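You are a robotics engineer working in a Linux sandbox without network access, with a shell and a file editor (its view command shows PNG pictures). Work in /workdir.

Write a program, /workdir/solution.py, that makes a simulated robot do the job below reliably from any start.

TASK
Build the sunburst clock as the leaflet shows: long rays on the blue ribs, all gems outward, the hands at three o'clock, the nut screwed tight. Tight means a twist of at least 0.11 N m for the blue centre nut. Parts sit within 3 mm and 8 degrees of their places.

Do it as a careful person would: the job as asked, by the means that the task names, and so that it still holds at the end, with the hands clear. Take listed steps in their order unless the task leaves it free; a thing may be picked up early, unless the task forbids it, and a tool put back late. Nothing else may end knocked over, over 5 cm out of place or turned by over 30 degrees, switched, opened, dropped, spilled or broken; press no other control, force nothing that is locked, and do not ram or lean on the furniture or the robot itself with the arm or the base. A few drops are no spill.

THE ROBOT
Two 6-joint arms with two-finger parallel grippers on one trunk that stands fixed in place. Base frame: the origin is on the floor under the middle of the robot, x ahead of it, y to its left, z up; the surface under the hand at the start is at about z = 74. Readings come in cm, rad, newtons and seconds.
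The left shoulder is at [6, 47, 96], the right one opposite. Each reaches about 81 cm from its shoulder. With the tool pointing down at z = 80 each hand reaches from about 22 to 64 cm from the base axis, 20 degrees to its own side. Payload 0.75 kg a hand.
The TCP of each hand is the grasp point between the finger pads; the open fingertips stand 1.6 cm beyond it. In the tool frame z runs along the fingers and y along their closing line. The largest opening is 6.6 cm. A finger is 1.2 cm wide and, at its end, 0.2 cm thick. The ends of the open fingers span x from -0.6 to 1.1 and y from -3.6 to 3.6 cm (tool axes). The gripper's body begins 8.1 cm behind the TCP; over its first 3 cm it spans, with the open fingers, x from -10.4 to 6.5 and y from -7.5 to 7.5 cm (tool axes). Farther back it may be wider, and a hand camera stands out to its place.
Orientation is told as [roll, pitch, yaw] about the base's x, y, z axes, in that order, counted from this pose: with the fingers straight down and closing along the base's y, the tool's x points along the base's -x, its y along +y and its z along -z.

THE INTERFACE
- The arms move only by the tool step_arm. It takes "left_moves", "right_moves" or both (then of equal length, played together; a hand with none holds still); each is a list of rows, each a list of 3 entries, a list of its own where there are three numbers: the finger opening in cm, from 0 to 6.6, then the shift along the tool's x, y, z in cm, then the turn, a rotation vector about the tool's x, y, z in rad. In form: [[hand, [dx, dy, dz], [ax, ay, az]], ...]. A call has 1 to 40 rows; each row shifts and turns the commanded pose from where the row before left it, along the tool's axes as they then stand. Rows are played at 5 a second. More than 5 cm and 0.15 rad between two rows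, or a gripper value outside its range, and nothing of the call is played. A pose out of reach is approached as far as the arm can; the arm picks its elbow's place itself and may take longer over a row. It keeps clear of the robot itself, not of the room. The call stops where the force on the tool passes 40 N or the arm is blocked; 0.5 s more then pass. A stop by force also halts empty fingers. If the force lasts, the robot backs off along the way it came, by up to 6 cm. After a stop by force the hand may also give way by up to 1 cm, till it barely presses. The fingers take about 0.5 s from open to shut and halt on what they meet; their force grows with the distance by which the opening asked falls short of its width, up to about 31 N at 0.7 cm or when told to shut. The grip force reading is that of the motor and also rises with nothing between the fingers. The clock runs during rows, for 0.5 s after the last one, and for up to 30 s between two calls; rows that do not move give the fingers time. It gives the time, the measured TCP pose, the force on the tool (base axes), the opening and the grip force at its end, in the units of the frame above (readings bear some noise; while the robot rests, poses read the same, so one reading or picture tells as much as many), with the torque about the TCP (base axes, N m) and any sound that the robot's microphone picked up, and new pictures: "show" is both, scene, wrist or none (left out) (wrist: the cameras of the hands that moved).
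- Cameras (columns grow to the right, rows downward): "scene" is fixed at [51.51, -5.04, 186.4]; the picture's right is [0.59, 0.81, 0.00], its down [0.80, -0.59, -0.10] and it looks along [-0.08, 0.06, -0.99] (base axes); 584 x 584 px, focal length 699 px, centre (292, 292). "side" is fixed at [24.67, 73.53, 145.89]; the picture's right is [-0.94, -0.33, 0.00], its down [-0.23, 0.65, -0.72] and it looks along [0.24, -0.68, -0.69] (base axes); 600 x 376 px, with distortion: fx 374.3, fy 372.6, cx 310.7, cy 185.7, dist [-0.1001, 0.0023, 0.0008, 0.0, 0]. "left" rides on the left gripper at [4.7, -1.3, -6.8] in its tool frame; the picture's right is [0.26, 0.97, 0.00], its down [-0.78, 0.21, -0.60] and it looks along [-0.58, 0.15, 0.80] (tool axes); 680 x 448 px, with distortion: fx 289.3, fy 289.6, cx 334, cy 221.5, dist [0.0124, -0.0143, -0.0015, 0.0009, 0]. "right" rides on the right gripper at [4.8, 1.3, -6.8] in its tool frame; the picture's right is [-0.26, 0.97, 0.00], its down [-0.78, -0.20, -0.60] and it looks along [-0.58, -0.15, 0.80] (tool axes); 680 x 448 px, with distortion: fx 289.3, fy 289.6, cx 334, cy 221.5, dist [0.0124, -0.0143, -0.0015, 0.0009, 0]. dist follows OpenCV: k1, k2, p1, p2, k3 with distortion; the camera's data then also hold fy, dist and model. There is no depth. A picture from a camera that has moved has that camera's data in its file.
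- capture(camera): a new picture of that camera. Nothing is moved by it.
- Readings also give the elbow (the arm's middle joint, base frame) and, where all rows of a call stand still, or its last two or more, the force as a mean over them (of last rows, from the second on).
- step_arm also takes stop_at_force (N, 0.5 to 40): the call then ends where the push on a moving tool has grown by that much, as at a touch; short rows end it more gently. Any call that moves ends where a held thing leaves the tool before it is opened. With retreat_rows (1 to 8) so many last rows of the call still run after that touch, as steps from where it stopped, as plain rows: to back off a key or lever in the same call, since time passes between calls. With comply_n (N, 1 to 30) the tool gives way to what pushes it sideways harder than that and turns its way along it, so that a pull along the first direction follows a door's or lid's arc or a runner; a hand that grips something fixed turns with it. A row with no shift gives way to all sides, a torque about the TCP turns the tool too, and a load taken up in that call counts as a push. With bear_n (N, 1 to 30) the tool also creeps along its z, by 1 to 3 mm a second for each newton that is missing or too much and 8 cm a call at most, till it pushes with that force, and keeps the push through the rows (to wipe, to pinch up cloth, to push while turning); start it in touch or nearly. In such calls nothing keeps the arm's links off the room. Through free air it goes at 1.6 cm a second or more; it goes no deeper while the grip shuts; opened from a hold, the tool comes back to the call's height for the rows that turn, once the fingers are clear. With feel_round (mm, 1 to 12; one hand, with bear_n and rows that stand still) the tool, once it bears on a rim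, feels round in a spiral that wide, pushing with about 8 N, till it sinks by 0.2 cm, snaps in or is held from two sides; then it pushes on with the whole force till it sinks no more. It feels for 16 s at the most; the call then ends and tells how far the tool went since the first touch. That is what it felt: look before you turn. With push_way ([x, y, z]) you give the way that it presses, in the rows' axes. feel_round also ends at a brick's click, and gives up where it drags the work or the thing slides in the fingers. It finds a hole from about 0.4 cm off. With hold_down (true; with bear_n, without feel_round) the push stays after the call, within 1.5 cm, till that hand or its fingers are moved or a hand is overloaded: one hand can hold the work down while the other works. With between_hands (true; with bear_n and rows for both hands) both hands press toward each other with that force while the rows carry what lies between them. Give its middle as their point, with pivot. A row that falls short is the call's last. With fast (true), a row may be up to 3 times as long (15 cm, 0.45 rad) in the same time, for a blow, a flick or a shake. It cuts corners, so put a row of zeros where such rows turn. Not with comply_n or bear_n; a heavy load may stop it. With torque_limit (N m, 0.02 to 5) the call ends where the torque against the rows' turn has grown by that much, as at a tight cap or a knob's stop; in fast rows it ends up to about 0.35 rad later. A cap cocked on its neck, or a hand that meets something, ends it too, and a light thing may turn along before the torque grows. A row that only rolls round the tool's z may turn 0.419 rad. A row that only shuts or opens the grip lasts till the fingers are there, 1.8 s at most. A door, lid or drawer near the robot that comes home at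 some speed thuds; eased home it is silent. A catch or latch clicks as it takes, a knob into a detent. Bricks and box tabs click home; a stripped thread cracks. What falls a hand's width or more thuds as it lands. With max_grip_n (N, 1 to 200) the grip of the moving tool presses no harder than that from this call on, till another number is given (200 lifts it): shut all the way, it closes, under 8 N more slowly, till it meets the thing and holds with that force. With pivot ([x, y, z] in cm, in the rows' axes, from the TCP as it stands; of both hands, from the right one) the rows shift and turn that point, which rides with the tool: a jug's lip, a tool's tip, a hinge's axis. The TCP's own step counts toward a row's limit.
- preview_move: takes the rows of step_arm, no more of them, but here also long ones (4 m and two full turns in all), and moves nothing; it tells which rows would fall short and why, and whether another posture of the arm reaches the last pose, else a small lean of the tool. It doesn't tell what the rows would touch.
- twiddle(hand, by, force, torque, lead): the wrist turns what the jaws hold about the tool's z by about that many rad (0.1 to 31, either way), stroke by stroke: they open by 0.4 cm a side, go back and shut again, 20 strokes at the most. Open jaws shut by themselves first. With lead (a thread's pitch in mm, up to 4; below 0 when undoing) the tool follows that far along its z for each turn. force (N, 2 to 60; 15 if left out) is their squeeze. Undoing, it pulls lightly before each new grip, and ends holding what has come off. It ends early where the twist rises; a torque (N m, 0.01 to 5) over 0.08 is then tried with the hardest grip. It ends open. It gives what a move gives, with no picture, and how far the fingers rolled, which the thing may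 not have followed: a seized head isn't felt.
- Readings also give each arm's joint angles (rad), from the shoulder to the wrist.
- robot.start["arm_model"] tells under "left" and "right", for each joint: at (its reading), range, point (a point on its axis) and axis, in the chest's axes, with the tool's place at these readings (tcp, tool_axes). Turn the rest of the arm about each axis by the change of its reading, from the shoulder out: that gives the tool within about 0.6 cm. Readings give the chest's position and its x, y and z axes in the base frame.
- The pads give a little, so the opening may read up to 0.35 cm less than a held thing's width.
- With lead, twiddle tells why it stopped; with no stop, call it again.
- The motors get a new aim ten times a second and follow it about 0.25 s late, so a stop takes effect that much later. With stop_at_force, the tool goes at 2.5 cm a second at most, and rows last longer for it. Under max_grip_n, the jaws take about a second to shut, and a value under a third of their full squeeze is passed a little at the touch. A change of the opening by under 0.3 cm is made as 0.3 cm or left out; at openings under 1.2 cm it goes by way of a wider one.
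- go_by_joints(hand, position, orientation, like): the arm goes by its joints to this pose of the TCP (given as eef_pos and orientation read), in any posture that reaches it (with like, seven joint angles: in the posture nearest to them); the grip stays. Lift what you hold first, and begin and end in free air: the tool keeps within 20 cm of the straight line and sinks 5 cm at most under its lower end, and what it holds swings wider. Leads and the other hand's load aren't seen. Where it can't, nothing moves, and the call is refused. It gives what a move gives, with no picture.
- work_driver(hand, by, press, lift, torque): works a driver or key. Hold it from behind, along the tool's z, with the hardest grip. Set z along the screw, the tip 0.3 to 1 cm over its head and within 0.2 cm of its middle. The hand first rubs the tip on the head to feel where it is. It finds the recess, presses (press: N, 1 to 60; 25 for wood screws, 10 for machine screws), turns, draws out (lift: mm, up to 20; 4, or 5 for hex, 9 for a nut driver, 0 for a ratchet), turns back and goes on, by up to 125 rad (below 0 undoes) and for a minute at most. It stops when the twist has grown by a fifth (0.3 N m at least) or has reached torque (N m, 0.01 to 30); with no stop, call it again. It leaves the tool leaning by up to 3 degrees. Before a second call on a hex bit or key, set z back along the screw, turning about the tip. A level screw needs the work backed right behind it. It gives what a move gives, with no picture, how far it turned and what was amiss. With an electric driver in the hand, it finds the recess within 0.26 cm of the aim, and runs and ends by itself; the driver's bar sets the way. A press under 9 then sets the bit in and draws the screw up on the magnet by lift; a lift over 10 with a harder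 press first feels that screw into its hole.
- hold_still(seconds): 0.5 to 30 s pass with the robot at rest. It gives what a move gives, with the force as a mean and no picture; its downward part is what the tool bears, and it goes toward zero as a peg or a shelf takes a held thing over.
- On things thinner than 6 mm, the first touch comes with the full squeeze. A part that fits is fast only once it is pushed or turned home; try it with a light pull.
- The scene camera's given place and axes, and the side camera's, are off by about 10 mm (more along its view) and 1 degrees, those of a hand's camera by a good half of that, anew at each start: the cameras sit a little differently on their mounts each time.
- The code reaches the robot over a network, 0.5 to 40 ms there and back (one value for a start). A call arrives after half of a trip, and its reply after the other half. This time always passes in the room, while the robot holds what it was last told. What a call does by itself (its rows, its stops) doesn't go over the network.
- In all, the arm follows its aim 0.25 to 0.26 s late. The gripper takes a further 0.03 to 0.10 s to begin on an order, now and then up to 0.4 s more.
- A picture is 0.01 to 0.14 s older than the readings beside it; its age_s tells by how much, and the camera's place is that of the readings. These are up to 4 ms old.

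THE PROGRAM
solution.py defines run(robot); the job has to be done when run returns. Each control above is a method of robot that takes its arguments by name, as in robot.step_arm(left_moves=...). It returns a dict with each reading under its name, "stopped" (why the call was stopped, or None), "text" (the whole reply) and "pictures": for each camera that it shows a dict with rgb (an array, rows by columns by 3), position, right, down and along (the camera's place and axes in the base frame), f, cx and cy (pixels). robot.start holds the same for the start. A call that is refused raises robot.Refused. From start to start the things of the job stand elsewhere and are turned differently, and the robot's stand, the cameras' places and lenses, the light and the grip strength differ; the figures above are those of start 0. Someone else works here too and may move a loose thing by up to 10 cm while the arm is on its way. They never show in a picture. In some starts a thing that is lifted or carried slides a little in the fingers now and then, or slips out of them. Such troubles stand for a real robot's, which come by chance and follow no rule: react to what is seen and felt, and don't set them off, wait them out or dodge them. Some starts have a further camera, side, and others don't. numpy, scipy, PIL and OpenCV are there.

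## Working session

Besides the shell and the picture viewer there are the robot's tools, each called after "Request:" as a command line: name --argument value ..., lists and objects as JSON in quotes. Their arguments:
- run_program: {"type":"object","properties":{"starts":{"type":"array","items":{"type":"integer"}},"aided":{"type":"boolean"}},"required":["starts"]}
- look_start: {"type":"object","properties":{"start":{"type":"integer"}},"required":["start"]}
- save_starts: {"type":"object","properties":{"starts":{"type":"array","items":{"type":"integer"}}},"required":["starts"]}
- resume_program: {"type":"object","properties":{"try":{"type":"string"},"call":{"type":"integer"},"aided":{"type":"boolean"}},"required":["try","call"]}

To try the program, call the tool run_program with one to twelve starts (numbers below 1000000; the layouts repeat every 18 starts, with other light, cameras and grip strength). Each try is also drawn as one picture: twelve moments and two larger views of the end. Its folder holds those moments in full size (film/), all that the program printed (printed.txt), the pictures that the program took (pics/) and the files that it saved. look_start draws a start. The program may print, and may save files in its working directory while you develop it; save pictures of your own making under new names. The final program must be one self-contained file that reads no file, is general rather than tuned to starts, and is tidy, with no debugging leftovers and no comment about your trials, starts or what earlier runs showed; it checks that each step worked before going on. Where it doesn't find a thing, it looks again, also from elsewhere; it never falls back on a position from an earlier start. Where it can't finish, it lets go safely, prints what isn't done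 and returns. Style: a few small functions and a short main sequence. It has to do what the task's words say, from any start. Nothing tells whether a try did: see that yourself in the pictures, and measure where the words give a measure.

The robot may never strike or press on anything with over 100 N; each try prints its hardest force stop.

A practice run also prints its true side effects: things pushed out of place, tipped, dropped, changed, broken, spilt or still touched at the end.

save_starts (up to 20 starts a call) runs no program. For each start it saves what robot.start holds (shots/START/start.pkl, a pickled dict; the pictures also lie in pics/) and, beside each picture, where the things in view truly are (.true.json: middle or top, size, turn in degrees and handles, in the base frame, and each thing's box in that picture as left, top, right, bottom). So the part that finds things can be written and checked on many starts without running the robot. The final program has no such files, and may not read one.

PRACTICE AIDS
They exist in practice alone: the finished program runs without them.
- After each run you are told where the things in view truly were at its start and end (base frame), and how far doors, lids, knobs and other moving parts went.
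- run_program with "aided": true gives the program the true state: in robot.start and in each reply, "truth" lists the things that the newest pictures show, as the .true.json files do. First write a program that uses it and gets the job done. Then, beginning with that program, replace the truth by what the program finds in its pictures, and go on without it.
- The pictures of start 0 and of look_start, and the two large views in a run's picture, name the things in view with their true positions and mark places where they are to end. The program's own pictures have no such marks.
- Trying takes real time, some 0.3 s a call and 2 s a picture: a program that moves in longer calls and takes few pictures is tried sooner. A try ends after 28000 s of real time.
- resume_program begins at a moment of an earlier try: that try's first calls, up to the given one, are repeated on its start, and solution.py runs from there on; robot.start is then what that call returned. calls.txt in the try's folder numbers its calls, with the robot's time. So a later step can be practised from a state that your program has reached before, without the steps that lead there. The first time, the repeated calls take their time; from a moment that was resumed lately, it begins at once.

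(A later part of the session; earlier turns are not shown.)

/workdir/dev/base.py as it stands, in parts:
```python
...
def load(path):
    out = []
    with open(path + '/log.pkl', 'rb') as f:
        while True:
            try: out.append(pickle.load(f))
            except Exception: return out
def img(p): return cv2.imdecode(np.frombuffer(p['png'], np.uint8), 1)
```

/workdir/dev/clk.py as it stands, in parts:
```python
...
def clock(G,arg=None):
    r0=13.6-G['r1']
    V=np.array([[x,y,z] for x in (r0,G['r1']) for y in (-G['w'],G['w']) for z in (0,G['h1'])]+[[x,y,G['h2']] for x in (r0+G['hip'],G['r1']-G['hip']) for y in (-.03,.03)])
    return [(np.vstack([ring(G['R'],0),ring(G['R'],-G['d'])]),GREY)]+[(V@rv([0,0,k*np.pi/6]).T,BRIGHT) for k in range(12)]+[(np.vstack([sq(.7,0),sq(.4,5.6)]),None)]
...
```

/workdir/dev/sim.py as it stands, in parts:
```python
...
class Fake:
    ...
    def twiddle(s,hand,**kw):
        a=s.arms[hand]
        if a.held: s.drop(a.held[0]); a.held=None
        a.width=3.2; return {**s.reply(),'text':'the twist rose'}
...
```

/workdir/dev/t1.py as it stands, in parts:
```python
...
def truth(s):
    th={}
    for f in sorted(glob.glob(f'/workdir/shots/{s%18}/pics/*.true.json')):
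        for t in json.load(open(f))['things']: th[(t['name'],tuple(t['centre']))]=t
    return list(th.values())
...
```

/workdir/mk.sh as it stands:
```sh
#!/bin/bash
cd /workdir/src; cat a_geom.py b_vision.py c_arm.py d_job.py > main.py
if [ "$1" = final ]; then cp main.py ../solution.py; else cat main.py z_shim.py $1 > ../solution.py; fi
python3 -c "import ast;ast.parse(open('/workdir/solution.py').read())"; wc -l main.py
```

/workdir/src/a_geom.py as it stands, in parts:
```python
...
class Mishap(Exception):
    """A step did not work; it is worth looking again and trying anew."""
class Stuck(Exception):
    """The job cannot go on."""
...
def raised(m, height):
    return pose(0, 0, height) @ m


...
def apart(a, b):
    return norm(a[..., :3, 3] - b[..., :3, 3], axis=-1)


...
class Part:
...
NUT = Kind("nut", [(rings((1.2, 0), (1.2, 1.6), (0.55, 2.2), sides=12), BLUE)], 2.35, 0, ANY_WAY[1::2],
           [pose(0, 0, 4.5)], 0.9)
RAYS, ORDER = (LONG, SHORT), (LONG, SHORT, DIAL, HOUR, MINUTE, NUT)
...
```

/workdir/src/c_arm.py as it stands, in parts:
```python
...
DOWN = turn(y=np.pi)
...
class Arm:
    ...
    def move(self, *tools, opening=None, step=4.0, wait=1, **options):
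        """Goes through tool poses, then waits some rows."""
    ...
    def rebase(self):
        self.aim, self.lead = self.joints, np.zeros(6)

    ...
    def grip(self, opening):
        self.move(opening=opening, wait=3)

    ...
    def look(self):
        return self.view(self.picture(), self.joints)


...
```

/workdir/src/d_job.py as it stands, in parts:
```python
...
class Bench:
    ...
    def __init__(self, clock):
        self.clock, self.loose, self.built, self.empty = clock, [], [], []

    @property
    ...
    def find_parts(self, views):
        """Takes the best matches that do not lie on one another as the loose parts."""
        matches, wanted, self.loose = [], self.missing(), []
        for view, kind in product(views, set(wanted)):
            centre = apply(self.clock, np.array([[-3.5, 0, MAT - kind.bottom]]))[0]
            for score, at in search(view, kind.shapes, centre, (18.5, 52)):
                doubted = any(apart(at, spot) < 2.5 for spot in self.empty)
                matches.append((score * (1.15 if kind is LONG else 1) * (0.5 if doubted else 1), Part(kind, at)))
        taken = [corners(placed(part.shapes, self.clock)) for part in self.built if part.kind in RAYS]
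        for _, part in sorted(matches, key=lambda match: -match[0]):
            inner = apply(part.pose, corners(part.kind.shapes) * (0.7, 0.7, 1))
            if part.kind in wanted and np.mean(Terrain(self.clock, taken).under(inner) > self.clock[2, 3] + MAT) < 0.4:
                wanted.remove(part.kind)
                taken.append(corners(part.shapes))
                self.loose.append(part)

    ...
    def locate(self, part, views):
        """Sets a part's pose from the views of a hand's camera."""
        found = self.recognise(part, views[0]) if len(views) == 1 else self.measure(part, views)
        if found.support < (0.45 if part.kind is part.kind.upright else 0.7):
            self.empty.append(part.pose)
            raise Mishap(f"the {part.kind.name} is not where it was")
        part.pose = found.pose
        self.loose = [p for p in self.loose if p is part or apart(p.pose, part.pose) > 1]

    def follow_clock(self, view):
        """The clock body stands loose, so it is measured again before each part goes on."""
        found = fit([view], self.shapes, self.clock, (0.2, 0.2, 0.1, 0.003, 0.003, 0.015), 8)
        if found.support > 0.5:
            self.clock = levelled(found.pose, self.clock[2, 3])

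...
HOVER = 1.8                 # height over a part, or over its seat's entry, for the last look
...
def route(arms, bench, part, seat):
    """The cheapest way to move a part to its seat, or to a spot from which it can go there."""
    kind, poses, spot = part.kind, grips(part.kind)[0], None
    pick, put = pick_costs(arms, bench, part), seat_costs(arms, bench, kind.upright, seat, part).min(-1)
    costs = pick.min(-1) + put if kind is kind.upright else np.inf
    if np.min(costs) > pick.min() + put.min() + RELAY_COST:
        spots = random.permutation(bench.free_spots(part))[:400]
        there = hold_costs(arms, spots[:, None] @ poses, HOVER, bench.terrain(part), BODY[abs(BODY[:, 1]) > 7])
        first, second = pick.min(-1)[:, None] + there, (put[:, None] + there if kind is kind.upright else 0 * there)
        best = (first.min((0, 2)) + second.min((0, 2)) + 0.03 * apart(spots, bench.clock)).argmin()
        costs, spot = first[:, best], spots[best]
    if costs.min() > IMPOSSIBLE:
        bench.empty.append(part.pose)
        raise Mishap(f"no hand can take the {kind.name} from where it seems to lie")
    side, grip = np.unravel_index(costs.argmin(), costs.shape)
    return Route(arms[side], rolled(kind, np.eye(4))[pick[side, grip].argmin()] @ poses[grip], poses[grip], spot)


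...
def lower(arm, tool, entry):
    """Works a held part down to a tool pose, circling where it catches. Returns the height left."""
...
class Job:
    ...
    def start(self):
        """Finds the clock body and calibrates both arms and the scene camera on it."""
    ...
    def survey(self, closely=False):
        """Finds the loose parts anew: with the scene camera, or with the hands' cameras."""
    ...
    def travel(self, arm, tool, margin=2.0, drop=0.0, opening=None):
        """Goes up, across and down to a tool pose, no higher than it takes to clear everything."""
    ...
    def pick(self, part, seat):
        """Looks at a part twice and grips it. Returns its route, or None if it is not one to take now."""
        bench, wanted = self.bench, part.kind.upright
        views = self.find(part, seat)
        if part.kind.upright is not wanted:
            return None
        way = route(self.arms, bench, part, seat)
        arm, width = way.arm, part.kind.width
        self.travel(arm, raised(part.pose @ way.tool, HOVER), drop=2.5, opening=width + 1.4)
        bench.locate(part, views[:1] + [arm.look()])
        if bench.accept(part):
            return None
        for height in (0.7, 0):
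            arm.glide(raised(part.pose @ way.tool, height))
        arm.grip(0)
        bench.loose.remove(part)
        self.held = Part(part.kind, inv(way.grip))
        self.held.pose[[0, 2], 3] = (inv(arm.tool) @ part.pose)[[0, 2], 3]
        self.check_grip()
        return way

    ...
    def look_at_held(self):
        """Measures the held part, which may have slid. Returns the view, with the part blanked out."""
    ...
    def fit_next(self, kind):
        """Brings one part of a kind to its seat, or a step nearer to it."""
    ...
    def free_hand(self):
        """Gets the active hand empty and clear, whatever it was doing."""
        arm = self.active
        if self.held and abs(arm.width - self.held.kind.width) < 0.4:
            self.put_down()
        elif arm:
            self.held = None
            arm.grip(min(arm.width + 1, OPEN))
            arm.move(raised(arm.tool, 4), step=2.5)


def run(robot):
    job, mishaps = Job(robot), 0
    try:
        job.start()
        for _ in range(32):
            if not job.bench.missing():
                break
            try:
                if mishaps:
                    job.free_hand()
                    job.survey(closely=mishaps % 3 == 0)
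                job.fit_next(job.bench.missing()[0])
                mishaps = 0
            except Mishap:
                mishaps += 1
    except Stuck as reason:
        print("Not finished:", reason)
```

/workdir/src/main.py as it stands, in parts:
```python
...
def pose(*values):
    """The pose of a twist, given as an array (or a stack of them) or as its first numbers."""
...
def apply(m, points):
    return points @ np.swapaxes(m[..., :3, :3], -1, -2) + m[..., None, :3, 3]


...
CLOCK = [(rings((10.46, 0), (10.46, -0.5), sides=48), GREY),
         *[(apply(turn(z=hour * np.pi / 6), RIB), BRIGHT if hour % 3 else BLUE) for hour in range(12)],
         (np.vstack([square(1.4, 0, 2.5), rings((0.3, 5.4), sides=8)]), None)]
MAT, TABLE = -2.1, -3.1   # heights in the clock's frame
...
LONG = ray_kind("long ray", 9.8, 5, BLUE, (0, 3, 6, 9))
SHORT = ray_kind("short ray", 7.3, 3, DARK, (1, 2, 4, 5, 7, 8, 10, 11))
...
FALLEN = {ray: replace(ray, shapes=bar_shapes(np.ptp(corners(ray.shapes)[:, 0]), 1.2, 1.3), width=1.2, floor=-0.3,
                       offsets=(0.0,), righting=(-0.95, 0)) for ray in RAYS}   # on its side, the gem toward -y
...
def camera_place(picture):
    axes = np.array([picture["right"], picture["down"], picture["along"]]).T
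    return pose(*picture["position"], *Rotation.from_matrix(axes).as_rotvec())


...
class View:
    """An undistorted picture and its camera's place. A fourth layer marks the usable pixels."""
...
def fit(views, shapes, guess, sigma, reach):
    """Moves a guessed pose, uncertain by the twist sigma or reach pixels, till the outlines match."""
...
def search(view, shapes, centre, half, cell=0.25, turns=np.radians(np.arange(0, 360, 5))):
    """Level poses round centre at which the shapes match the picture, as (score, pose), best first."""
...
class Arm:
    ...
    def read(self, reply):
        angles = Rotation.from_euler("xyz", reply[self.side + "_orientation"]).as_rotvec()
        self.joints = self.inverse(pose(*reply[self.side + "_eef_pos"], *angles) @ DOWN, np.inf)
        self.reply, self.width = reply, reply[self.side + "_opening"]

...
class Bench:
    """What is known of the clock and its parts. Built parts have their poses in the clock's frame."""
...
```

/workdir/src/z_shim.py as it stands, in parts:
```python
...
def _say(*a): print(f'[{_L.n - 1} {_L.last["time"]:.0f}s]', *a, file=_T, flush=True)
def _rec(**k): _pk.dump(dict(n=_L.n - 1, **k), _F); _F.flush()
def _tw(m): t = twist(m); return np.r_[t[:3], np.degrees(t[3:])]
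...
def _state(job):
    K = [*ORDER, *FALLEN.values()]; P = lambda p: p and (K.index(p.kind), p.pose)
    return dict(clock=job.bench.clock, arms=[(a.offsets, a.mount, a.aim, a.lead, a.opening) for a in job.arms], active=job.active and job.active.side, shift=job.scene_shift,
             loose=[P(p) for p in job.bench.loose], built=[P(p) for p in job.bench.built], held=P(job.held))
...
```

```bash
cd /workdir; cat dev/fv.py; cat dev/surv.py; cat dev/sim.py; ls runs/013_start7 runs/013_start7/pics | head -60
```

```text
"""python3 fv.py RUN cols scale w h sel...   sel: n (call number; best fit there) or by=name filter"""
import sys; sys.path.insert(0,'/workdir/dev')
from t1 import *
def loadall(path):
    out=[]; f=open(path,'rb')
    while True:
        try: out.append(pickle.load(f))
        except EOFError: return out
class Run:
    def __init__(s,run):
        run=run if '/' in run else '/workdir/runs/'+run
        s.log=base.load(run); s.recs=loadall(run+'/fits.pkl'); s.fits=[r for r in s.recs if r['what']=='fit' and r['views'][-1][0]]
    def view(s,n,place,hidden):
        v=View(pic(s.log[n[0]]['reply']['pictures'][n[1]]),place)
        for h in hidden: v.hide(*h)
        return v
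    def views(s,f): return [s.view(*v) for v in f['views']]
def montage(ims,cols,name='m'):
    while len(ims)%cols: ims.append(np.zeros_like(ims[0]))
    cv2.imwrite(f'/workdir/pics/{name}.png',np.vstack([np.hstack(ims[i:i+cols]) for i in range(0,len(ims),cols)]))
if __name__=='__main__':
    cols,sc,w,h=int(sys.argv[1]),float(sys.argv[2]),int(sys.argv[3]),int(sys.argv[4]); ims=[]
    for a in sys.argv[5:]:
        if '_start' in a: r=Run(a); continue
        if a.isdigit(): F=[max([f for f in r.fits if f['n']==int(a)],key=lambda f:f['score'])]
        else: F=[f for f in r.fits if all(k in f['by']+' '+f['name'] for k in a.split(','))]
        for f in F: ims.append(overlay(r.views(f)[-1],f['shapes'],f['pose'],sc,(w,h),f"{f['n']} {f['by']} {f['support']:.2f}",gamma=1))
    montage(ims,cols)
"""survey check on saved starts (arms at start pose may hide things)"""
import sys,time; sys.path.insert(0,'/workdir/dev')
from t1 import truth,pickle
exec(open('/workdir/src/main.py').read())
NAME={'long ray':LONG,'short ray':SHORT,'clock dial':DIAL,'hour hand':HOUR,'minute hand':MINUTE,'blue centre nut':NUT}
import base
for run in sys.argv[1:]:
    s=int(run.split('start')[1]); log=base.load('/workdir/runs/'+run); p=[l for l in log[1:] if 'scene' in l['reply']['pictures']][0]['reply']['pictures']['scene']; p={**p,'rgb':base.img(p)[...,::-1]}
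    v=View(p,camera_place(p)); t=time.time()
    g=search(v,CLOCK,(46,0,77.1),(25,35),turns=np.radians(np.arange(-45,45,3)))[0][1]; f=fit([v],CLOCK,g,(0.5,0.5,2,0.005,0.005,0.05),4)
    T=truth(s); mh=[x for x in T if x['name']=='minute hand'][0]['centre']; b=Bench(pose(mh[0]-.6,mh[1]+37.2,77.1)); v.place=b.clock@inv(f.pose)@v.place; b.find_parts([v]); out=[]
    for q in b.loose:
        d=min([x for x in T if NAME[x['name']]==q.kind],key=lambda x:norm(q.pose[:2,3]-x['centre'][:2])); c=apply(q.pose,np.array([[{HOUR:1.25,MINUTE:2.15}.get(q.kind,0),0,0]]))[0]
        out.append(f"{q.kind.name[0]}{norm(c[:2]-d['centre'][:2]):.1f}/{(np.degrees(twist(q.pose)[5])-d['yaw']+90)%360-180:.0f}")
    print(run,f'{f.support:.2f}',round(time.time()-t,1),' '.join(out))
"""crude kinematic stand-in: python3 sim.py START [event...]"""
import sys,os,time; sys.path.insert(0,'/workdir/dev')
from t1 import truth,pickle,np,cv2
import runpy,types
G=types.SimpleNamespace(**runpy.run_path('/workdir/src/main.py')); globals().update({k:v for k,v in vars(G).items() if k[0]!='_'})
NAME={'long ray':LONG,'short ray':SHORT,'clock dial':DIAL,'hour hand':HOUR,'minute hand':MINUTE,'blue centre nut':NUT}
class Fake:
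    class Refused(Exception): pass
    def __init__(s,n,events):
        s.start=pickle.load(open(f'/workdir/shots/{n}/start.pkl','rb')); s.arms={k:Arm(s,k) for k in ('left','right')}; T=truth(n); s.t=0; s.ev=events; s.picks=0
        mh=[t for t in T if t['name']=='minute hand'][0]['centre']; s.clock=pose(mh[0]-.6,mh[1]+37.2,77.1); s.parts=[]; s.rng=np.random.default_rng(n)
        for t in T:
            k=NAME[t['name']]; p=Part(k,pose(*t['centre'][:2],75-k.bottom,0,0,np.radians(t['yaw']+90))@pose({HOUR:-1.25,MINUTE:-2.15}.get(k,0))); s.parts.append(p)
            if t['tilt']==90: p.pose=raised(p.pose,.07)@turn(x=np.pi/2)
        for a in s.arms.values(): a.offsets=s.rng.normal(size=6)*OFFSET_SIGMA*.6; a.cmd=a.forward(a.joints); a.cam=a.mount; a.mount=a.mount@pose(s.rng.normal(size=6)*MOUNT_SIGMA*.6); a.held=None
    def reply(s,stopped=None):
        r=dict(time=s.t,stopped=stopped,text='',pictures={})
        for k,a in s.arms.items():
            m=a.forward(a.joints); r[k+'_eef_pos']=m[:3,3].tolist(); r[k+'_orientation']=Rotation.from_matrix((m@DOWN)[:3,:3]).as_euler('xyz').tolist(); r[k+'_opening']=a.width; r[k+'_wrist_force']=[0,0,0]; r[k+'_ft_torque']=[0,0,0]
        return r
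    def drop(s,p):
        for seat in p.kind.seats:
            e=twist(inv(s.clock@seat)@p.pose)
            if norm(e[:2])<.25 and abs(e[2])<1 and (abs(e[5])<.1 or p.kind is NUT): p.pose=s.clock@seat@turn(z=e[5]*(p.kind is NUT)); return
        k=round(np.arctan2(p.pose[2,1],p.pose[2,2])/(np.pi/2)); z=78.1 if norm(p.pose[:2,3]-s.clock[:2,3])<10 else 75
        p.pose=pose(*p.pose[:2,3],z-p.kind.bottom+.07*(k%2),0,0,np.arctan2(p.pose[1,0],p.pose[0,0]))@turn(x=k*np.pi/2)
    def step_arm(s,left_moves=None,right_moves=None,**kw):
        for k,rows in (('left',left_moves),('right',right_moves)):
            a=s.arms[k]
            for o,d,w in rows or []:
                assert norm(d)<=5 and (norm(w)<=.15 or norm(w[:2])==0 and abs(w[2])<=.419) and 0<=o<=6.6 and len(rows)<=40,(o,d,w)
                a.cmd=a.cmd@pose(*d,*w); q=a.inverse(a.cmd,99); assert norm(a.wrist(a.cmd))<60.55 and abs(q[5])<3.05 and abs(q[5]-a.joints[5])<1,(a.wrist(a.cmd),q); s.t+=.2
                if norm(d)+norm(w)>0: q=a.inverse(a.cmd@pose(s.rng.normal(size=6)*([.04]*3+[.002]*3)),99); a.joints=np.clip(a.joints,q+1e-3*np.array([-3,-6,-9,-1,0,-3]),q+1e-3*np.array([3,27,-4,5,12,3]))
                if a.held:
                    p,h=a.held; p.pose=a.tool@h
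                    if o>p.kind.width: a.held=None; s.drop(p)
                    elif f'slip{s.picks}' in s.ev and p.pose[2,3]>79.5: s.ev.remove(f'slip{s.picks}'); a.held=None; s.drop(p); a.width=0; return s.reply('left the tool')
                    elif f'slide{s.picks}' in s.ev and p.pose[2,3]>79: s.ev.remove(f'slide{s.picks}'); a.held=(p,pose(.5,0,.2,0,.15)@h)
                elif o<a.width:
                    for p in s.parts:
                        h=inv(a.tool)@p.pose
                        if o<p.kind.width<a.width and abs(h[1,3])<.7 and abs(h[0,3])<3 and abs(h[2,3]-1.3)<2:
                            h[1,3]=0; a.held=(p,h); s.picks+=1
                            if p.kind in (LONG,SHORT):
                                R=h[:3,:3]; j=abs(R[1]).argmax(); y=np.array([0,np.sign(R[1,j]),0]); h[:3,:3]=Rotation.align_vectors([y],[R[:,j]])[0].as_matrix()@R
                a.width=a.held[0].kind.width-.1 if a.held else o
        s.t+=.5; return s.reply()
    def twiddle(s,hand,**kw):
        a=s.arms[hand]
        if a.held: s.drop(a.held[0]); a.held=None
        a.width=3.2; return {**s.reply(),'text':'the twist rose'}
    def capture(s,camera):
        p=dict(s.start['pictures'][camera]); p.pop('dist',0); p['fy']=p['f']; im=np.zeros_like(p['rgb'])+np.uint8([215,165,100]); a=s.arms.get(camera); place=camera_place(p)
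        if a:
            place=a.tool@a.mount; m=a.forward(a.joints)@a.cam; p.update(position=m[:3,3],right=m[:3,0],down=m[:3,1],along=m[:3,2])
            if f'move{s.picks}' in s.ev:
                s.ev.remove(f'move{s.picks}'); q=min(s.parts,key=lambda q:norm(q.pose[:3,3]-a.tool[:3,3])); q.pose=pose(-3,4)@q.pose
        v=View(p,place); big=cv2.resize(im,None,fx=2,fy=2)
        def paint(pts,fr,c):
            w=apply(fr,pts); w=w[apply(inv(place),w)[:,2]>.5]
            if len(w)>2: fill(big,v.project(w)*2+.5,c)
        paint(box(np.linspace(-16,16,9),np.linspace(-45,45,19),[-2.1]),s.clock,(170,80,85))
        for pts,c in CLOCK: paint(pts,s.clock,{GREY:(55,55,58),BRIGHT:(235,235,235),BLUE:(60,120,230),None:(120,90,20)}[c])
        for q in sorted(s.parts,key=lambda q:q.pose[2,3]):
            sh=q.kind.shapes
            if q.pose[2,2]<.3 and q.kind in (LONG,SHORT): sh=[sh[-1],(sh[0][0],PALE)]
            for pts,c in sh: paint(pts,q.pose,{MIRROR:(120,110,100),ANY:(10,10,10),GREY:(190,160,160),PALE:(240,240,240),DARK:(30,30,30),BLUE:(30,100,220),PINK:(240,50,140),None:(170,120,120)}[c])
        if a:
            for pts,c in finger_shapes(a.width): paint(pts,a.tool,(35,32,32))
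        p['rgb']=np.clip(cv2.resize(big,None,fx=.5,fy=.5,interpolation=cv2.INTER_AREA)+s.rng.normal(size=im.shape)*3,0,255).astype(np.uint8)
        return dict(text='',stopped=None,pictures={camera:p})
if __name__=='__main__':
    os.makedirs(f'/tmp/sim{sys.argv[1]}',exist_ok=True); os.chdir(f'/tmp/sim{sys.argv[1]}'); f=Fake(int(sys.argv[1]),sys.argv[2:])
    try: runpy.run_path('/workdir/solution.py')['run'](f)
    finally: print('seated',sum(any(norm((p.pose-f.clock@t)[:3,3])<.01 for t in p.kind.seats) for p in f.parts),'picks',f.picks)
runs/013_start7:
calls.txt
film
film.png
fits.pkl
log.pkl
pics
printed.txt
solution.py
trace.txt

runs/013_start7/pics:
000_left.json
000_left.png
000_right.json
000_right.png
000_scene.json
000_scene.png
000_side.json
000_side.png
004_scene.json
004_scene.png
007_left.json
007_left.png
009_left.json
009_left.png
012_left.json
012_left.png
014_left.json
014_left.png
017_left.json
017_left.png
019_left.json
019_left.png
022_left.json
022_left.png
027_right.json
027_right.png
029_right.json
029_right.png
032_right.json
032_right.png
034_right.json
034_right.png
037_right.json
037_right.png
039_right.json
039_right.png
042_right.json
042_right.png
047_left.json
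047_left.png
051_scene.json
051_scene.png
054_left.json
054_left.png
057_left.json
057_left.png
061_scene.json
061_scene.png
```

View /workdir/start0/pics/000_scene.png

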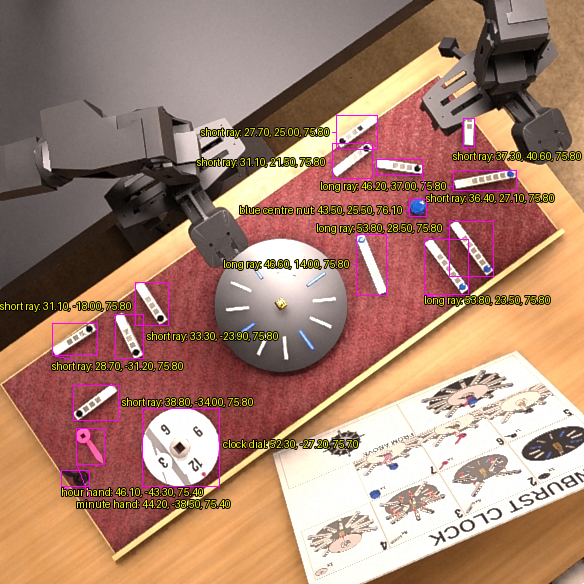

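```bash
cd /workdir; python3 - <<'E'
import cv2,numpy as np
a=cv2.imread('runs/013_start7/pics/004_scene.png'); b=cv2.imread('runs/013_start7/pics/054_left.png')
a=cv2.resize(a,None,fx=1.5,fy=1.5,interpolation=cv2.INTER_CUBIC); b=cv2.copyMakeBorder(b,0,a.shape[0]-b.shape[0],0,0,0)
cv2.imwrite('pics/m.png',np.hstack([a,b]))
E
grep -v "fit " runs/013_start7/trace.txt | cut -c1-330| head -20; python3 - <<'E'
import json,glob
for s in (7,13):
    T=json.load(open(glob.glob(f'/workdir/shots/{s}/pics/*scene*.true.json')[0]))
    T=T if isinstance(T,list) else T['things']
    for t in T: print(s,{k:v for k,v in t.items() if k in('name','centre','middle','yaw','tilt','turn')})
E
```

```text
[32 67s] adjust [43.1  -6.54 77.07  0.    0.   -0.63] (array([-0.68,  0.05,  0.38,  1.74,  0.01,  7.11]), array([ 5.26, -1.05, -7.23])) (array([ 0.05,  0.06, -0.06, -0.32,  1.45, -3.36]), array([ 4.56,  1.31, -7.15]))
[32 67s] adjust [43.1  -6.55 77.07  0.    0.   -0.65] (array([-0.68,  0.07,  0.35,  1.75,  0.02,  7.15]), array([ 5.24, -1.07, -7.23])) (array([ 0.04,  0.08, -0.11, -0.32,  1.5 , -3.33]), array([ 4.55,  1.29, -7.16]))
[32 67s] parts 0 built nut(42.4,26.7,15) dial(52.6,-29.3,-105) minute hand(41.1,-43.3,0) hour hand(46.9,-48.5,-170) long ray(50.4,15.2,-175) long ray(53.9,23.5,0) long ray(53.9,18.5,0) short ray(39.6,-36.3,85) short ray(33.1,10.2,-150) short ray(30.9,16.7,20) short ray(34.1,-43.0,10) short ray(34.1,-29.3,-100) short ray(34.6,23.
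[32 67s] NEXT long ray
[32 67s] route long ray [50.35 15.23 75.55] left grip [-1.04  0.    1.23] tilt 6 to [0.  9.1] None
[35 92s] MISHAP the long ray is not where it was
[38 102s] parts 0 built nut(42.4,26.7,15) dial(52.6,-29.0,-100) minute hand(41.1,-43.3,0) hour hand(46.9,-48.5,-170) long ray(53.9,18.5,0) long ray(53.9,23.5,0) short ray(39.6,-36.3,85) short ray(33.1,10.2,-150) short ray(30.9,16.7,20) short ray(34.1,-43.0,10) short ray(34.1,-29.3,-100) short ray(34.6,23.7,-5) long ray(26.6,37.0
[38 102s] NEXT long ray
[38 102s] route long ray [53.85 18.48 75.55] left grip [-1.04  0.    1.23] tilt 6 to [0.  9.1] None
[40 111s]    located long ray~1 [  53.44   18.38   75.85   -5.38    6.65 -179.77] tilt 5
[40 111s] route long ray~1 [53.44 18.38 75.85] left grip [-1.04  0.    1.51] tilt 6 to [0.  9.1] [ 45.27   8.43  75.83 -52.71   0.3   -0.6 ]
[42 120s] MISHAP the long ray is not where it was
[45 129s] parts 0 built nut(42.4,26.7,15) dial(52.6,-29.3,-105) minute hand(41.1,-43.3,0) hour hand(46.9,-48.5,-170) long ray(53.9,23.5,0) short ray(39.6,-36.3,85) short ray(33.1,10.2,-150) short ray(34.1,-43.0,10) short ray(30.9,16.7,20) short ray(34.1,-29.3,-100) short ray(34.6,23.7,-5) long ray(26.9,37.2,-115) long ray(53.4,3
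[45 129s] NEXT long ray
[45 129s] route long ray [53.85 23.48 75.55] left grip [-1.04  0.    1.23] tilt 6 to [0.  9.1] None
[47 137s] MISHAP the long ray is not where it was
[63 169s] parts 0 built nut(42.1,26.7,25) dial(52.9,-29.3,-100) hour hand(47.4,-48.5,-165) minute hand(41.6,-43.5,0) short ray(39.9,-36.5,85) short ray(34.1,-29.5,-100) long ray(52.1,37.7,-170) long ray(47.6,15.0,5) short ray(57.9,23.5,5) long ray(48.6,-6.5,-10) long ray(56.6,18.2,175) short ray(50.9,23.2,180) short ray(45.1,-42
[63 169s] NEXT long ray
[63 169s] route long ray [48.6  -6.52 75.55] right grip [-1.96  0.    1.23] tilt 6 to [9.1 0. ] None
[66 190s] MISHAP the short ray is not where it was
7 {'name': 'long ray', 'centre': [53.4, 38.8, 74.6], 'yaw': 79.0, 'tilt': 90}
7 {'name': 'short ray', 'centre': [34.9, -43.2, 75.8], 'yaw': -78.0, 'tilt': 0}
7 {'name': 'short ray', 'centre': [40.4, -36.4, 75.8], 'yaw': -3.0, 'tilt': 0}
7 {'name': 'long ray', 'centre': [53.8, 23.5, 75.8], 'yaw': -91.0, 'tilt': 0}
7 {'name': 'short ray', 'centre': [34.7, -29.5, 75.8], 'yaw': 173.0, 'tilt': 0}
7 {'name': 'short ray', 'centre': [25.8, -26.5, 74.6], 'yaw': 25.0, 'tilt': 90}
7 {'name': 'long ray', 'centre': [53.8, 18.5, 75.8], 'yaw': -90.0, 'tilt': 0}
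7 {'name': 'short ray', 'centre': [26.2, 36.5, 74.6], 'yaw': -15.0, 'tilt': 90}
7 {'name': 'short ray', 'centre': [34.5, 23.5, 75.8], 'yaw': -91.0, 'tilt': 0}
7 {'name': 'long ray', 'centre': [50.4, 15.2, 75.8], 'yaw': 93.0, 'tilt': 0}
7 {'name': 'short ray', 'centre': [31.0, 16.7, 75.8], 'yaw': -69.0, 'tilt': 0}
7 {'name': 'short ray', 'centre': [33.3, 10.2, 75.8], 'yaw': 119.0, 'tilt': 0}
7 {'name': 'clock dial', 'centre': [53.2, -29.0, 75.7], 'yaw': 169.0, 'tilt': 0}
7 {'name': 'hour hand', 'centre': [46.5, -48.9, 75.4], 'yaw': 108.0, 'tilt': 0}
7 {'name': 'minute hand', 'centre': [44.2, -43.5, 75.4], 'yaw': -90.0, 'tilt': 0}
7 {'name': 'blue centre nut', 'centre': [42.4, 26.6, 76.1], 'yaw': 162.0, 'tilt': 0}
13 {'name': 'long ray', 'centre': [55.8, 35.1, 75.8], 'yaw': -51.0, 'tilt': 0}
13 {'name': 'short ray', 'centre': [26.7, -40.4, 74.8], 'yaw': 180.0, 'tilt': 0}
13 {'name': 'short ray', 'centre': [34.7, -35.6, 75.8], 'yaw': 123.0, 'tilt': 0}
13 {'name': 'long ray', 'centre': [53.8, 23.5, 75.8], 'yaw': -91.0, 'tilt': 0}
13 {'name': 'short ray', 'centre': [28.4, -28.8, 75.8], 'yaw': -177.0, 'tilt': 0}
13 {'name': 'short ray', 'centre': [34.5, -26.5, 75.8], 'yaw': -92.0, 'tilt': 0}
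13 {'name': 'long ray', 'centre': [53.8, 18.5, 75.8], 'yaw': -90.0, 'tilt': 0}
13 {'name': 'short ray', 'centre': [33.9, 31.4, 75.8], 'yaw': -25.0, 'tilt': 0}
13 {'name': 'short ray', 'centre': [34.5, 23.5, 75.8], 'yaw': -91.0, 'tilt': 0}
13 {'name': 'long ray', 'centre': [58.0, 10.3, 75.8], 'yaw': 13.0, 'tilt': 0}
13 {'name': 'short ray', 'centre': [34.5, 18.5, 75.8], 'yaw': -92.0, 'tilt': 0}
13 {'name': 'short ray', 'centre': [40.1, 8.9, 75.8], 'yaw': -28.0, 'tilt': 0}
13 {'name': 'clock dial', 'centre': [50.7, -29.7, 75.7], 'yaw': 104.0, 'tilt': 0}
13 {'name': 'hour hand', 'centre': [48.6, -48.3, 75.4], 'yaw': -61.0, 'tilt': 0}
13 {'name': 'minute hand', 'centre': [44.2, -43.5, 75.4], 'yaw': -90.0, 'tilt': 0}
13 {'name': 'blue centre nut', 'centre': [42.4, 20.8, 76.1], 'yaw': 44.0, 'tilt': 0}
```

View /workdir/pics/m.png

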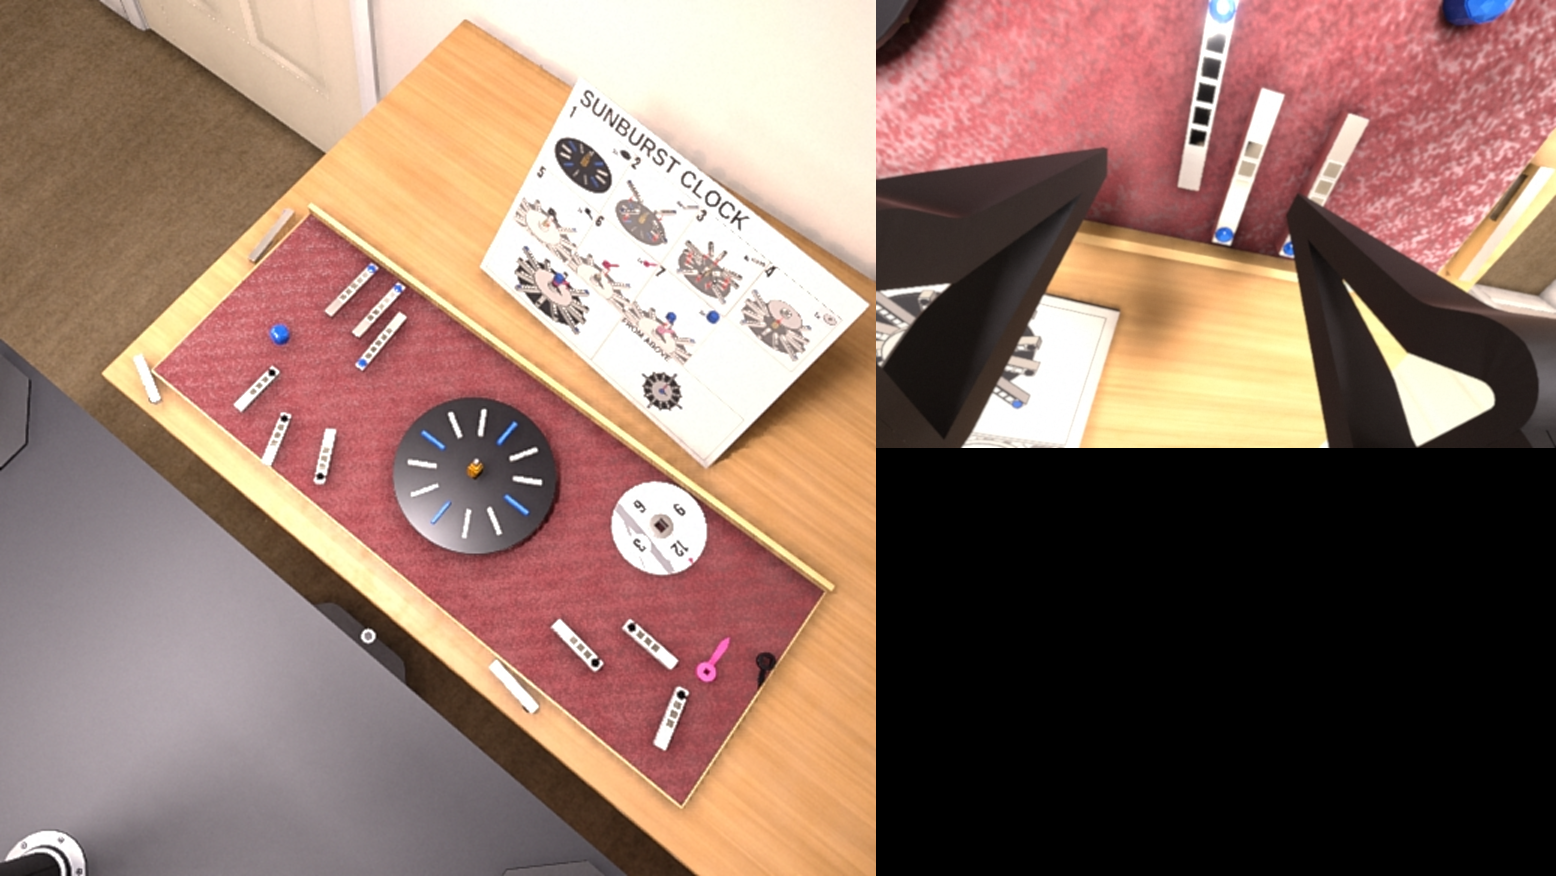

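```bash
cd /workdir/dev; cat > surv2.py <<'E'
import sys,time; sys.path.insert(0,'/workdir/dev')
from t1 import truth,pickle
exec(open('/workdir/src/main.py').read())
import base
np.set_printoptions(precision=1,suppress=True)
for run in sys.argv[1:]:
    s=int(run.split('start')[1]); log=base.load('/workdir/runs/'+run); p=[l for l in log[1:] if 'scene' in l['reply']['pictures']][0]['reply']['pictures']['scene']; p={**p,'rgb':base.img(p)[...,::-1]}
    v=View(p,camera_place(p))
    g=search(v,CLOCK,(46,0,77.1),(25,35),turns=np.radians(np.arange(-45,45,3)))[0][1]; f=fit([v],CLOCK,g,(0.5,0.5,2,0.005,0.005,0.05),4)
    T=truth(s); mh=[x for x in T if x['name']=='minute hand'][0]['centre']; b=Bench(pose(mh[0]-.6,mh[1]+37.2,77.1)); v.place=b.clock@inv(f.pose)@v.place
    print(run)
    R={}
    for nm,k in (('L',LONG),('S',SHORT),('l',FALLEN[LONG]),('s',FALLEN[SHORT])):
        centre = apply(b.clock, np.array([[-3.5, 0, MAT - k.bottom]]))[0]
        R[nm]=search(v,k.shapes,centre,(18.5,52))
    rays=[x for x in T if 'ray' in x['name']]
    for x in rays:
        print('  ',x['name'][0],x['tilt'],x['centre'],' '.join(f"{nm} {max([sc for sc,at in R[nm] if norm(at[:2,3]-x['centre'][:2])<2.5],default=0):.2f}" for nm in R))
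    for nm in R:
        print('   other',nm,[(round(float(sc),2),at[:2,3]) for sc,at in R[nm] if all(norm(at[:2,3]-x['centre'][:2])>5 for x in rays)][:4])
E
python3 surv2.py 013_start7 013_start3 013_start13
```

```text
013_start7
   l 90 [53.4, 38.8, 74.6] L 0.39 S 0.31 l 0.72 s 0.70
   s 0 [34.9, -43.2, 75.8] L 0.36 S 0.47 l 0.53 s 0.67
   s 0 [40.4, -36.4, 75.8] L 0.36 S 0.48 l 0.51 s 0.68
   l 0 [53.8, 23.5, 75.8] L 0.44 S 0.32 l 0.85 s 0.82
   s 0 [34.7, -29.5, 75.8] L 0.36 S 0.45 l 0.54 s 0.69
   s 90 [25.8, -26.5, 74.6] L 0.28 S 0.30 l 0.59 s 0.83
   l 0 [53.8, 18.5, 75.8] L 0.43 S 0.30 l 0.86 s 0.80
   s 90 [26.2, 36.5, 74.6] L 0.33 S 0.28 l 0.69 s 0.83
   s 0 [34.5, 23.5, 75.8] L 0.36 S 0.46 l 0.59 s 0.76
   l 0 [50.4, 15.2, 75.8] L 0.48 S 0.44 l 0.81 s 0.80
   s 0 [31.0, 16.7, 75.8] L 0.35 S 0.45 l 0.54 s 0.74
   s 0 [33.3, 10.2, 75.8] L 0.36 S 0.44 l 0.61 s 0.78
   other L [(0.27, array([25.4, 29.2])), (0.27, array([41.1, 23.2])), (0.27, array([46.9, 25.2])), (0.27, array([45.6, 24.2]))]
   other S [(0.34, array([43.6, 28. ])), (0.34, array([41.6, 24.7])), (0.33, array([40.9, 25.2])), (0.31, array([40.9, 29. ]))]
   other l [(0.56, array([ 23.9, -19.3])), (0.56, array([ 51.6, -29. ])), (0.56, array([ 51.9, -27.8])), (0.56, array([ 23.9, -20.8]))]
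   other s [(0.55, array([ 23.9, -18. ])), (0.54, array([ 51.4, -30. ])), (0.54, array([ 23.9, -20. ])), (0.54, array([ 48.9, -26.3]))]
013_start3
   l 12 [54.9, 43.2, 75.5] L 0.55 S 0.53 l 0.67 s 0.67
   s 0 [34.9, -36.1, 75.8] L 0.36 S 0.49 l 0.46 s 0.64
   s 0 [34.1, -31.0, 75.8] L 0.36 S 0.49 l 0.50 s 0.62
   l 0 [58.6, 32.8, 75.8] L 0.50 S 0.44 l 0.77 s 0.78
   s 0 [34.4, -24.3, 75.8] L 0.38 S 0.43 l 0.60 s 0.72
   s 0 [43.4, -20.9, 75.8] L 0.38 S 0.47 l 0.63 s 0.74
   l 0 [58.8, 23.5, 75.8] L 0.48 S 0.39 l 0.84 s 0.82
   s 0 [42.2, 36.0, 75.8] L 0.37 S 0.52 l 0.52 s 0.65
   s 0 [36.0, 27.5, 75.8] L 0.35 S 0.48 l 0.57 s 0.70
   l 0 [60.0, 17.2, 75.8] L 0.50 S 0.41 l 0.82 s 0.83
   s 0 [47.5, 21.9, 75.8] L 0.36 S 0.41 l 0.60 s 0.73
   s 20 [32.1, 16.1, 75.7] L 0.40 S 0.48 l 0.47 s 0.52
   other L [(0.37, array([52.9, 31.5])), (0.37, array([50.6, 31. ])), (0.29, array([47.9, 41.2])), (0.28, array([32.9, 32. ]))]
   other S [(0.32, array([47.4, 29.2])), (0.3, array([46.6, 31.7])), (0.3, array([51.1, 31.2])), (0.3, array([51.9, 31.2]))]
   other l [(0.58, array([ 28.9, -26.5])), (0.58, array([ 28.9, -24.5])), (0.57, array([ 28.9, -28. ])), (0.57, array([ 28.9, -29.5]))]
   other s [(0.57, array([ 28.9, -25.5])), (0.56, array([ 28.9, -28. ])), (0.56, array([ 28.9, -24.3])), (0.56, array([ 28.9, -29.3]))]
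013_start13
   l 0 [55.8, 35.1, 75.8] L 0.46 S 0.49 l 0.82 s 0.79
   s 0 [26.7, -40.4, 74.8] L 0.38 S 0.52 l 0.46 s 0.59
   s 0 [34.7, -35.6, 75.8] L 0.36 S 0.48 l 0.48 s 0.65
   l 0 [53.8, 23.5, 75.8] L 0.40 S 0.36 l 0.86 s 0.83
   s 0 [28.4, -28.8, 75.8] L 0.37 S 0.52 l 0.53 s 0.65
   s 0 [34.5, -26.5, 75.8] L 0.35 S 0.43 l 0.49 s 0.61
   l 0 [53.8, 18.5, 75.8] L 0.38 S 0.30 l 0.85 s 0.81
   s 0 [33.9, 31.4, 75.8] L 0.40 S 0.48 l 0.58 s 0.75
   s 0 [34.5, 23.5, 75.8] L 0.34 S 0.41 l 0.52 s 0.70
   l 0 [58.0, 10.3, 75.8] L 0.46 S 0.42 l 0.71 s 0.68
   s 0 [34.5, 18.5, 75.8] L 0.35 S 0.41 l 0.56 s 0.70
   s 0 [40.1, 8.9, 75.8] L 0.38 S 0.49 l 0.52 s 0.69
   other L [(0.32, array([ 27.9, -22.3])), (0.3, array([46.6, 19.7])), (0.28, array([46.4, 22.2])), (0.28, array([ 43.6, -16. ]))]
   other S [(0.35, array([ 27.9, -23.5])), (0.34, array([40.4, 19.7])), (0.31, array([44.6, 21.5])), (0.31, array([ 27.9, -34.3]))]
   other l [(0.58, array([ 49.9, -28. ])), (0.58, array([ 51.1, -27.8])), (0.5, array([ 27.9, -23.8])), (0.49, array([ 23.6, -11. ]))]
   other s [(0.6, array([ 50.6, -24.3])), (0.54, array([ 50.1, -28. ])), (0.54, array([ 51.9, -27.8])), (0.54, array([ 48.6, -28.3]))]
```

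```bash
cd /workdir; python3 - <<'E'
import re
p='src/d_job.py'; s=open(p).read()
def rep(a,b):
    global s
    assert s.count(a)==1,(s.count(a),a); s=s.replace(a,b)
rep("""        self.clock, self.loose, self.built, self.empty = clock, [], [], []
""","""        self.clock, self.loose, self.built = clock, [], []
        self.mistaken = []   # parts that were not what and where they seemed to be
""")
rep("""        for view, kind in product(views, set(wanted)):
            centre = apply(self.clock, np.array([[-3.5, 0, MAT - kind.bottom]]))[0]
            for score, at in search(view, kind.shapes, centre, (18.5, 52)):
                doubted = any(apart(at, spot) < 2.5 for spot in self.empty)
                matches.append((score * (1.15 if kind is LONG else 1) * (0.5 if doubted else 1), Part(kind, at)))
""","""        for view, look in product(views, [look for look in (*ORDER, *FALLEN.values()) if look.upright in wanted]):
            kind = look.upright
            centre = apply(self.clock, np.array([[-3.5, 0, MAT - kind.bottom]]))[0]
            weight = (1.15 if kind is LONG else 1) * (1 if look is kind else 0.47)
            for score, at in search(view, look.shapes, centre, (18.5, 52)):
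                doubts = sum(p.kind.upright is kind and apart(p.pose, at) < 2.5 for p in self.mistaken)
                matches.append((score * weight * 0.6 ** doubts, Part(kind, at)))
""")
rep("""            self.empty.append(part.pose)
            raise Mishap(f"the {part.kind.name} is not where it was")""","""            self.mistaken.append(part)
            raise Mishap(f"the {part.kind.name} is not where it was")""")
rep("bench.empty.append(part.pose)","bench.mistaken.append(part)")
rep("""        if part.kind.upright is not wanted:
            return None""","""        if part.kind.upright is not wanted:
            bench.mistaken.append(Part(wanted, part.pose))
            return None""")
s=s[:s.index("def run(robot):")]+'''    def build(self):
        """Fits one part after another, looking round anew after each mishap."""
        least_missing, vain_rounds, mishaps = len(self.bench.missing()), 0, 0
        while self.bench.missing():
            try:
                if mishaps:
                    self.free_hand()
                    self.survey(closely=vain_rounds % 4 == 3)
                self.fit_next(self.bench.missing()[0])
                mishaps = 0
            except Mishap:
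                mishaps += 1
            missing = len(self.bench.missing())
            vain_rounds, least_missing = (vain_rounds + 1) * (missing >= least_missing), min(missing, least_missing)
            if vain_rounds > 8:
                raise Stuck(f"the {self.bench.missing()[0].name} will not go on")


def run(robot):
    job = Job(robot)
    try:
        job.start()
        job.build()
    except Stuck as reason:
        print("Not finished:", reason)
'''
s=s.replace("step=2.5)\n\n\n    def build","step=2.5)\n\n    def build")
open(p,'w').write(s)
E
cat > /tmp/x_nut1.py <<'E'
_seat = Job.seat
def _nutlook(job, tag):
    arm = job.active; v = arm.look()
    f = fit([v], NUT.shapes, job.bench.clock @ pose(0, 0, 5.0), (0.2, 0.2, 0.5, 0.02, 0.02, 0.3), 12)
    _say('NUTLOOK', tag, _tw(inv(job.bench.clock) @ f.pose), f.support, 'tool', _tw(inv(job.bench.clock) @ arm.tool @ DOWN), arm.width)
def seat(self, seat):
    arm, kind = self.active, self.held.kind
    if kind is not NUT: return _seat(self, seat)
    def tool():
        at = self.bench.clock @ seat
        return at @ inv(self.held.pose)
    self.travel(arm, raised(tool(), kind.entry + HOVER), margin=1.2, drop=2.0)
    self.bench.follow_clock(self.look_at_held())
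    _rec(what='state', **_state(self)); _say('NUT HOVER', _tw(self.held.pose))
    lower(arm, tool(), kind.entry)
    _nutlook(self, 'lowered')
    for i in range(3):
        r = self.robot.twiddle(hand=arm.side, by=6.3, force=15, torque=0.14, lead=1.0); arm.read(r); _say(r['text'].replace('\n', ' | '))
        _nutlook(self, f'tw{i}')
    arm.rebase(); arm.grip(4); arm.move(raised(arm.tool, 5)); _nutlook(self, 'end')
    raise Stuck('nut')
Job.seat = seat
E
./mk.sh /tmp/x_nut1.py; cd dev; python3 surv.py 013_start7 013_start3 013_start13 013_start0 013_start8 013_start14
```

```text
997 main.py
013_start7 0.94 2.0 n0.4/123 d0.3/1 m0.5/0 h0.5/-3 l0.3/2 l0.5/1 l0.5/0 s0.4/-2 s0.4/-2 s0.2/1 s0.3/-3 s0.3/-1 l0.1/-164 s0.3/1 s0.4/-30 s0.3/-10
013_start3 0.99 2.6 n0.2/-142 d0.2/-1 h0.3/-3 m0.2/0 l0.3/-4 l0.2/3 l0.3/-0 l0.2/0 s0.3/3 s0.4/-3 s0.2/-2 s0.2/0 s0.1/6 s0.2/0 s0.2/0 s0.1/0
013_start13 0.99 2.8 n0.3/-119 d0.2/-4 m0.2/0 h0.4/1 l0.3/1 l0.2/-3 s0.9/0 s0.3/2 s0.1/-2 s0.6/2 s0.3/0 l0.1/1 l0.2/0 s0.2/2 s0.2/-3 s0.2/-4
013_start0 0.85 3.7 n0.1/15 m0.7/0 h0.8/2 d0.2/4 l0.2/0 l0.1/1 l0.1/0 s0.3/-1 l0.3/-1 s0.7/2 s0.6/-1 s0.7/-1 s0.5/-3 s0.2/-1 s0.3/-2 s0.2/-0
013_start8 0.97 2.1 n0.2/-83 d0.5/-1 h0.8/-11 m0.5/0 l0.1/-1 l0.3/-2 l0.1/1 l0.2/0 s0.3/3 s0.1/-3 s0.3/3 s0.2/-3 s0.4/-3 s0.1/-1 s0.2/-3 s0.5/-2
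013_start14 0.98 3.0 n0.1/-134 d0.2/-3 m0.4/0 h0.3/5 l0.3/8 s0.2/5 s0.2/1 l0.2/-1 s0.3/3 l0.2/0 l0.3/-1 s0.4/3 s0.5/2 s0.1/2 s0.1/1 s0.3/0
```

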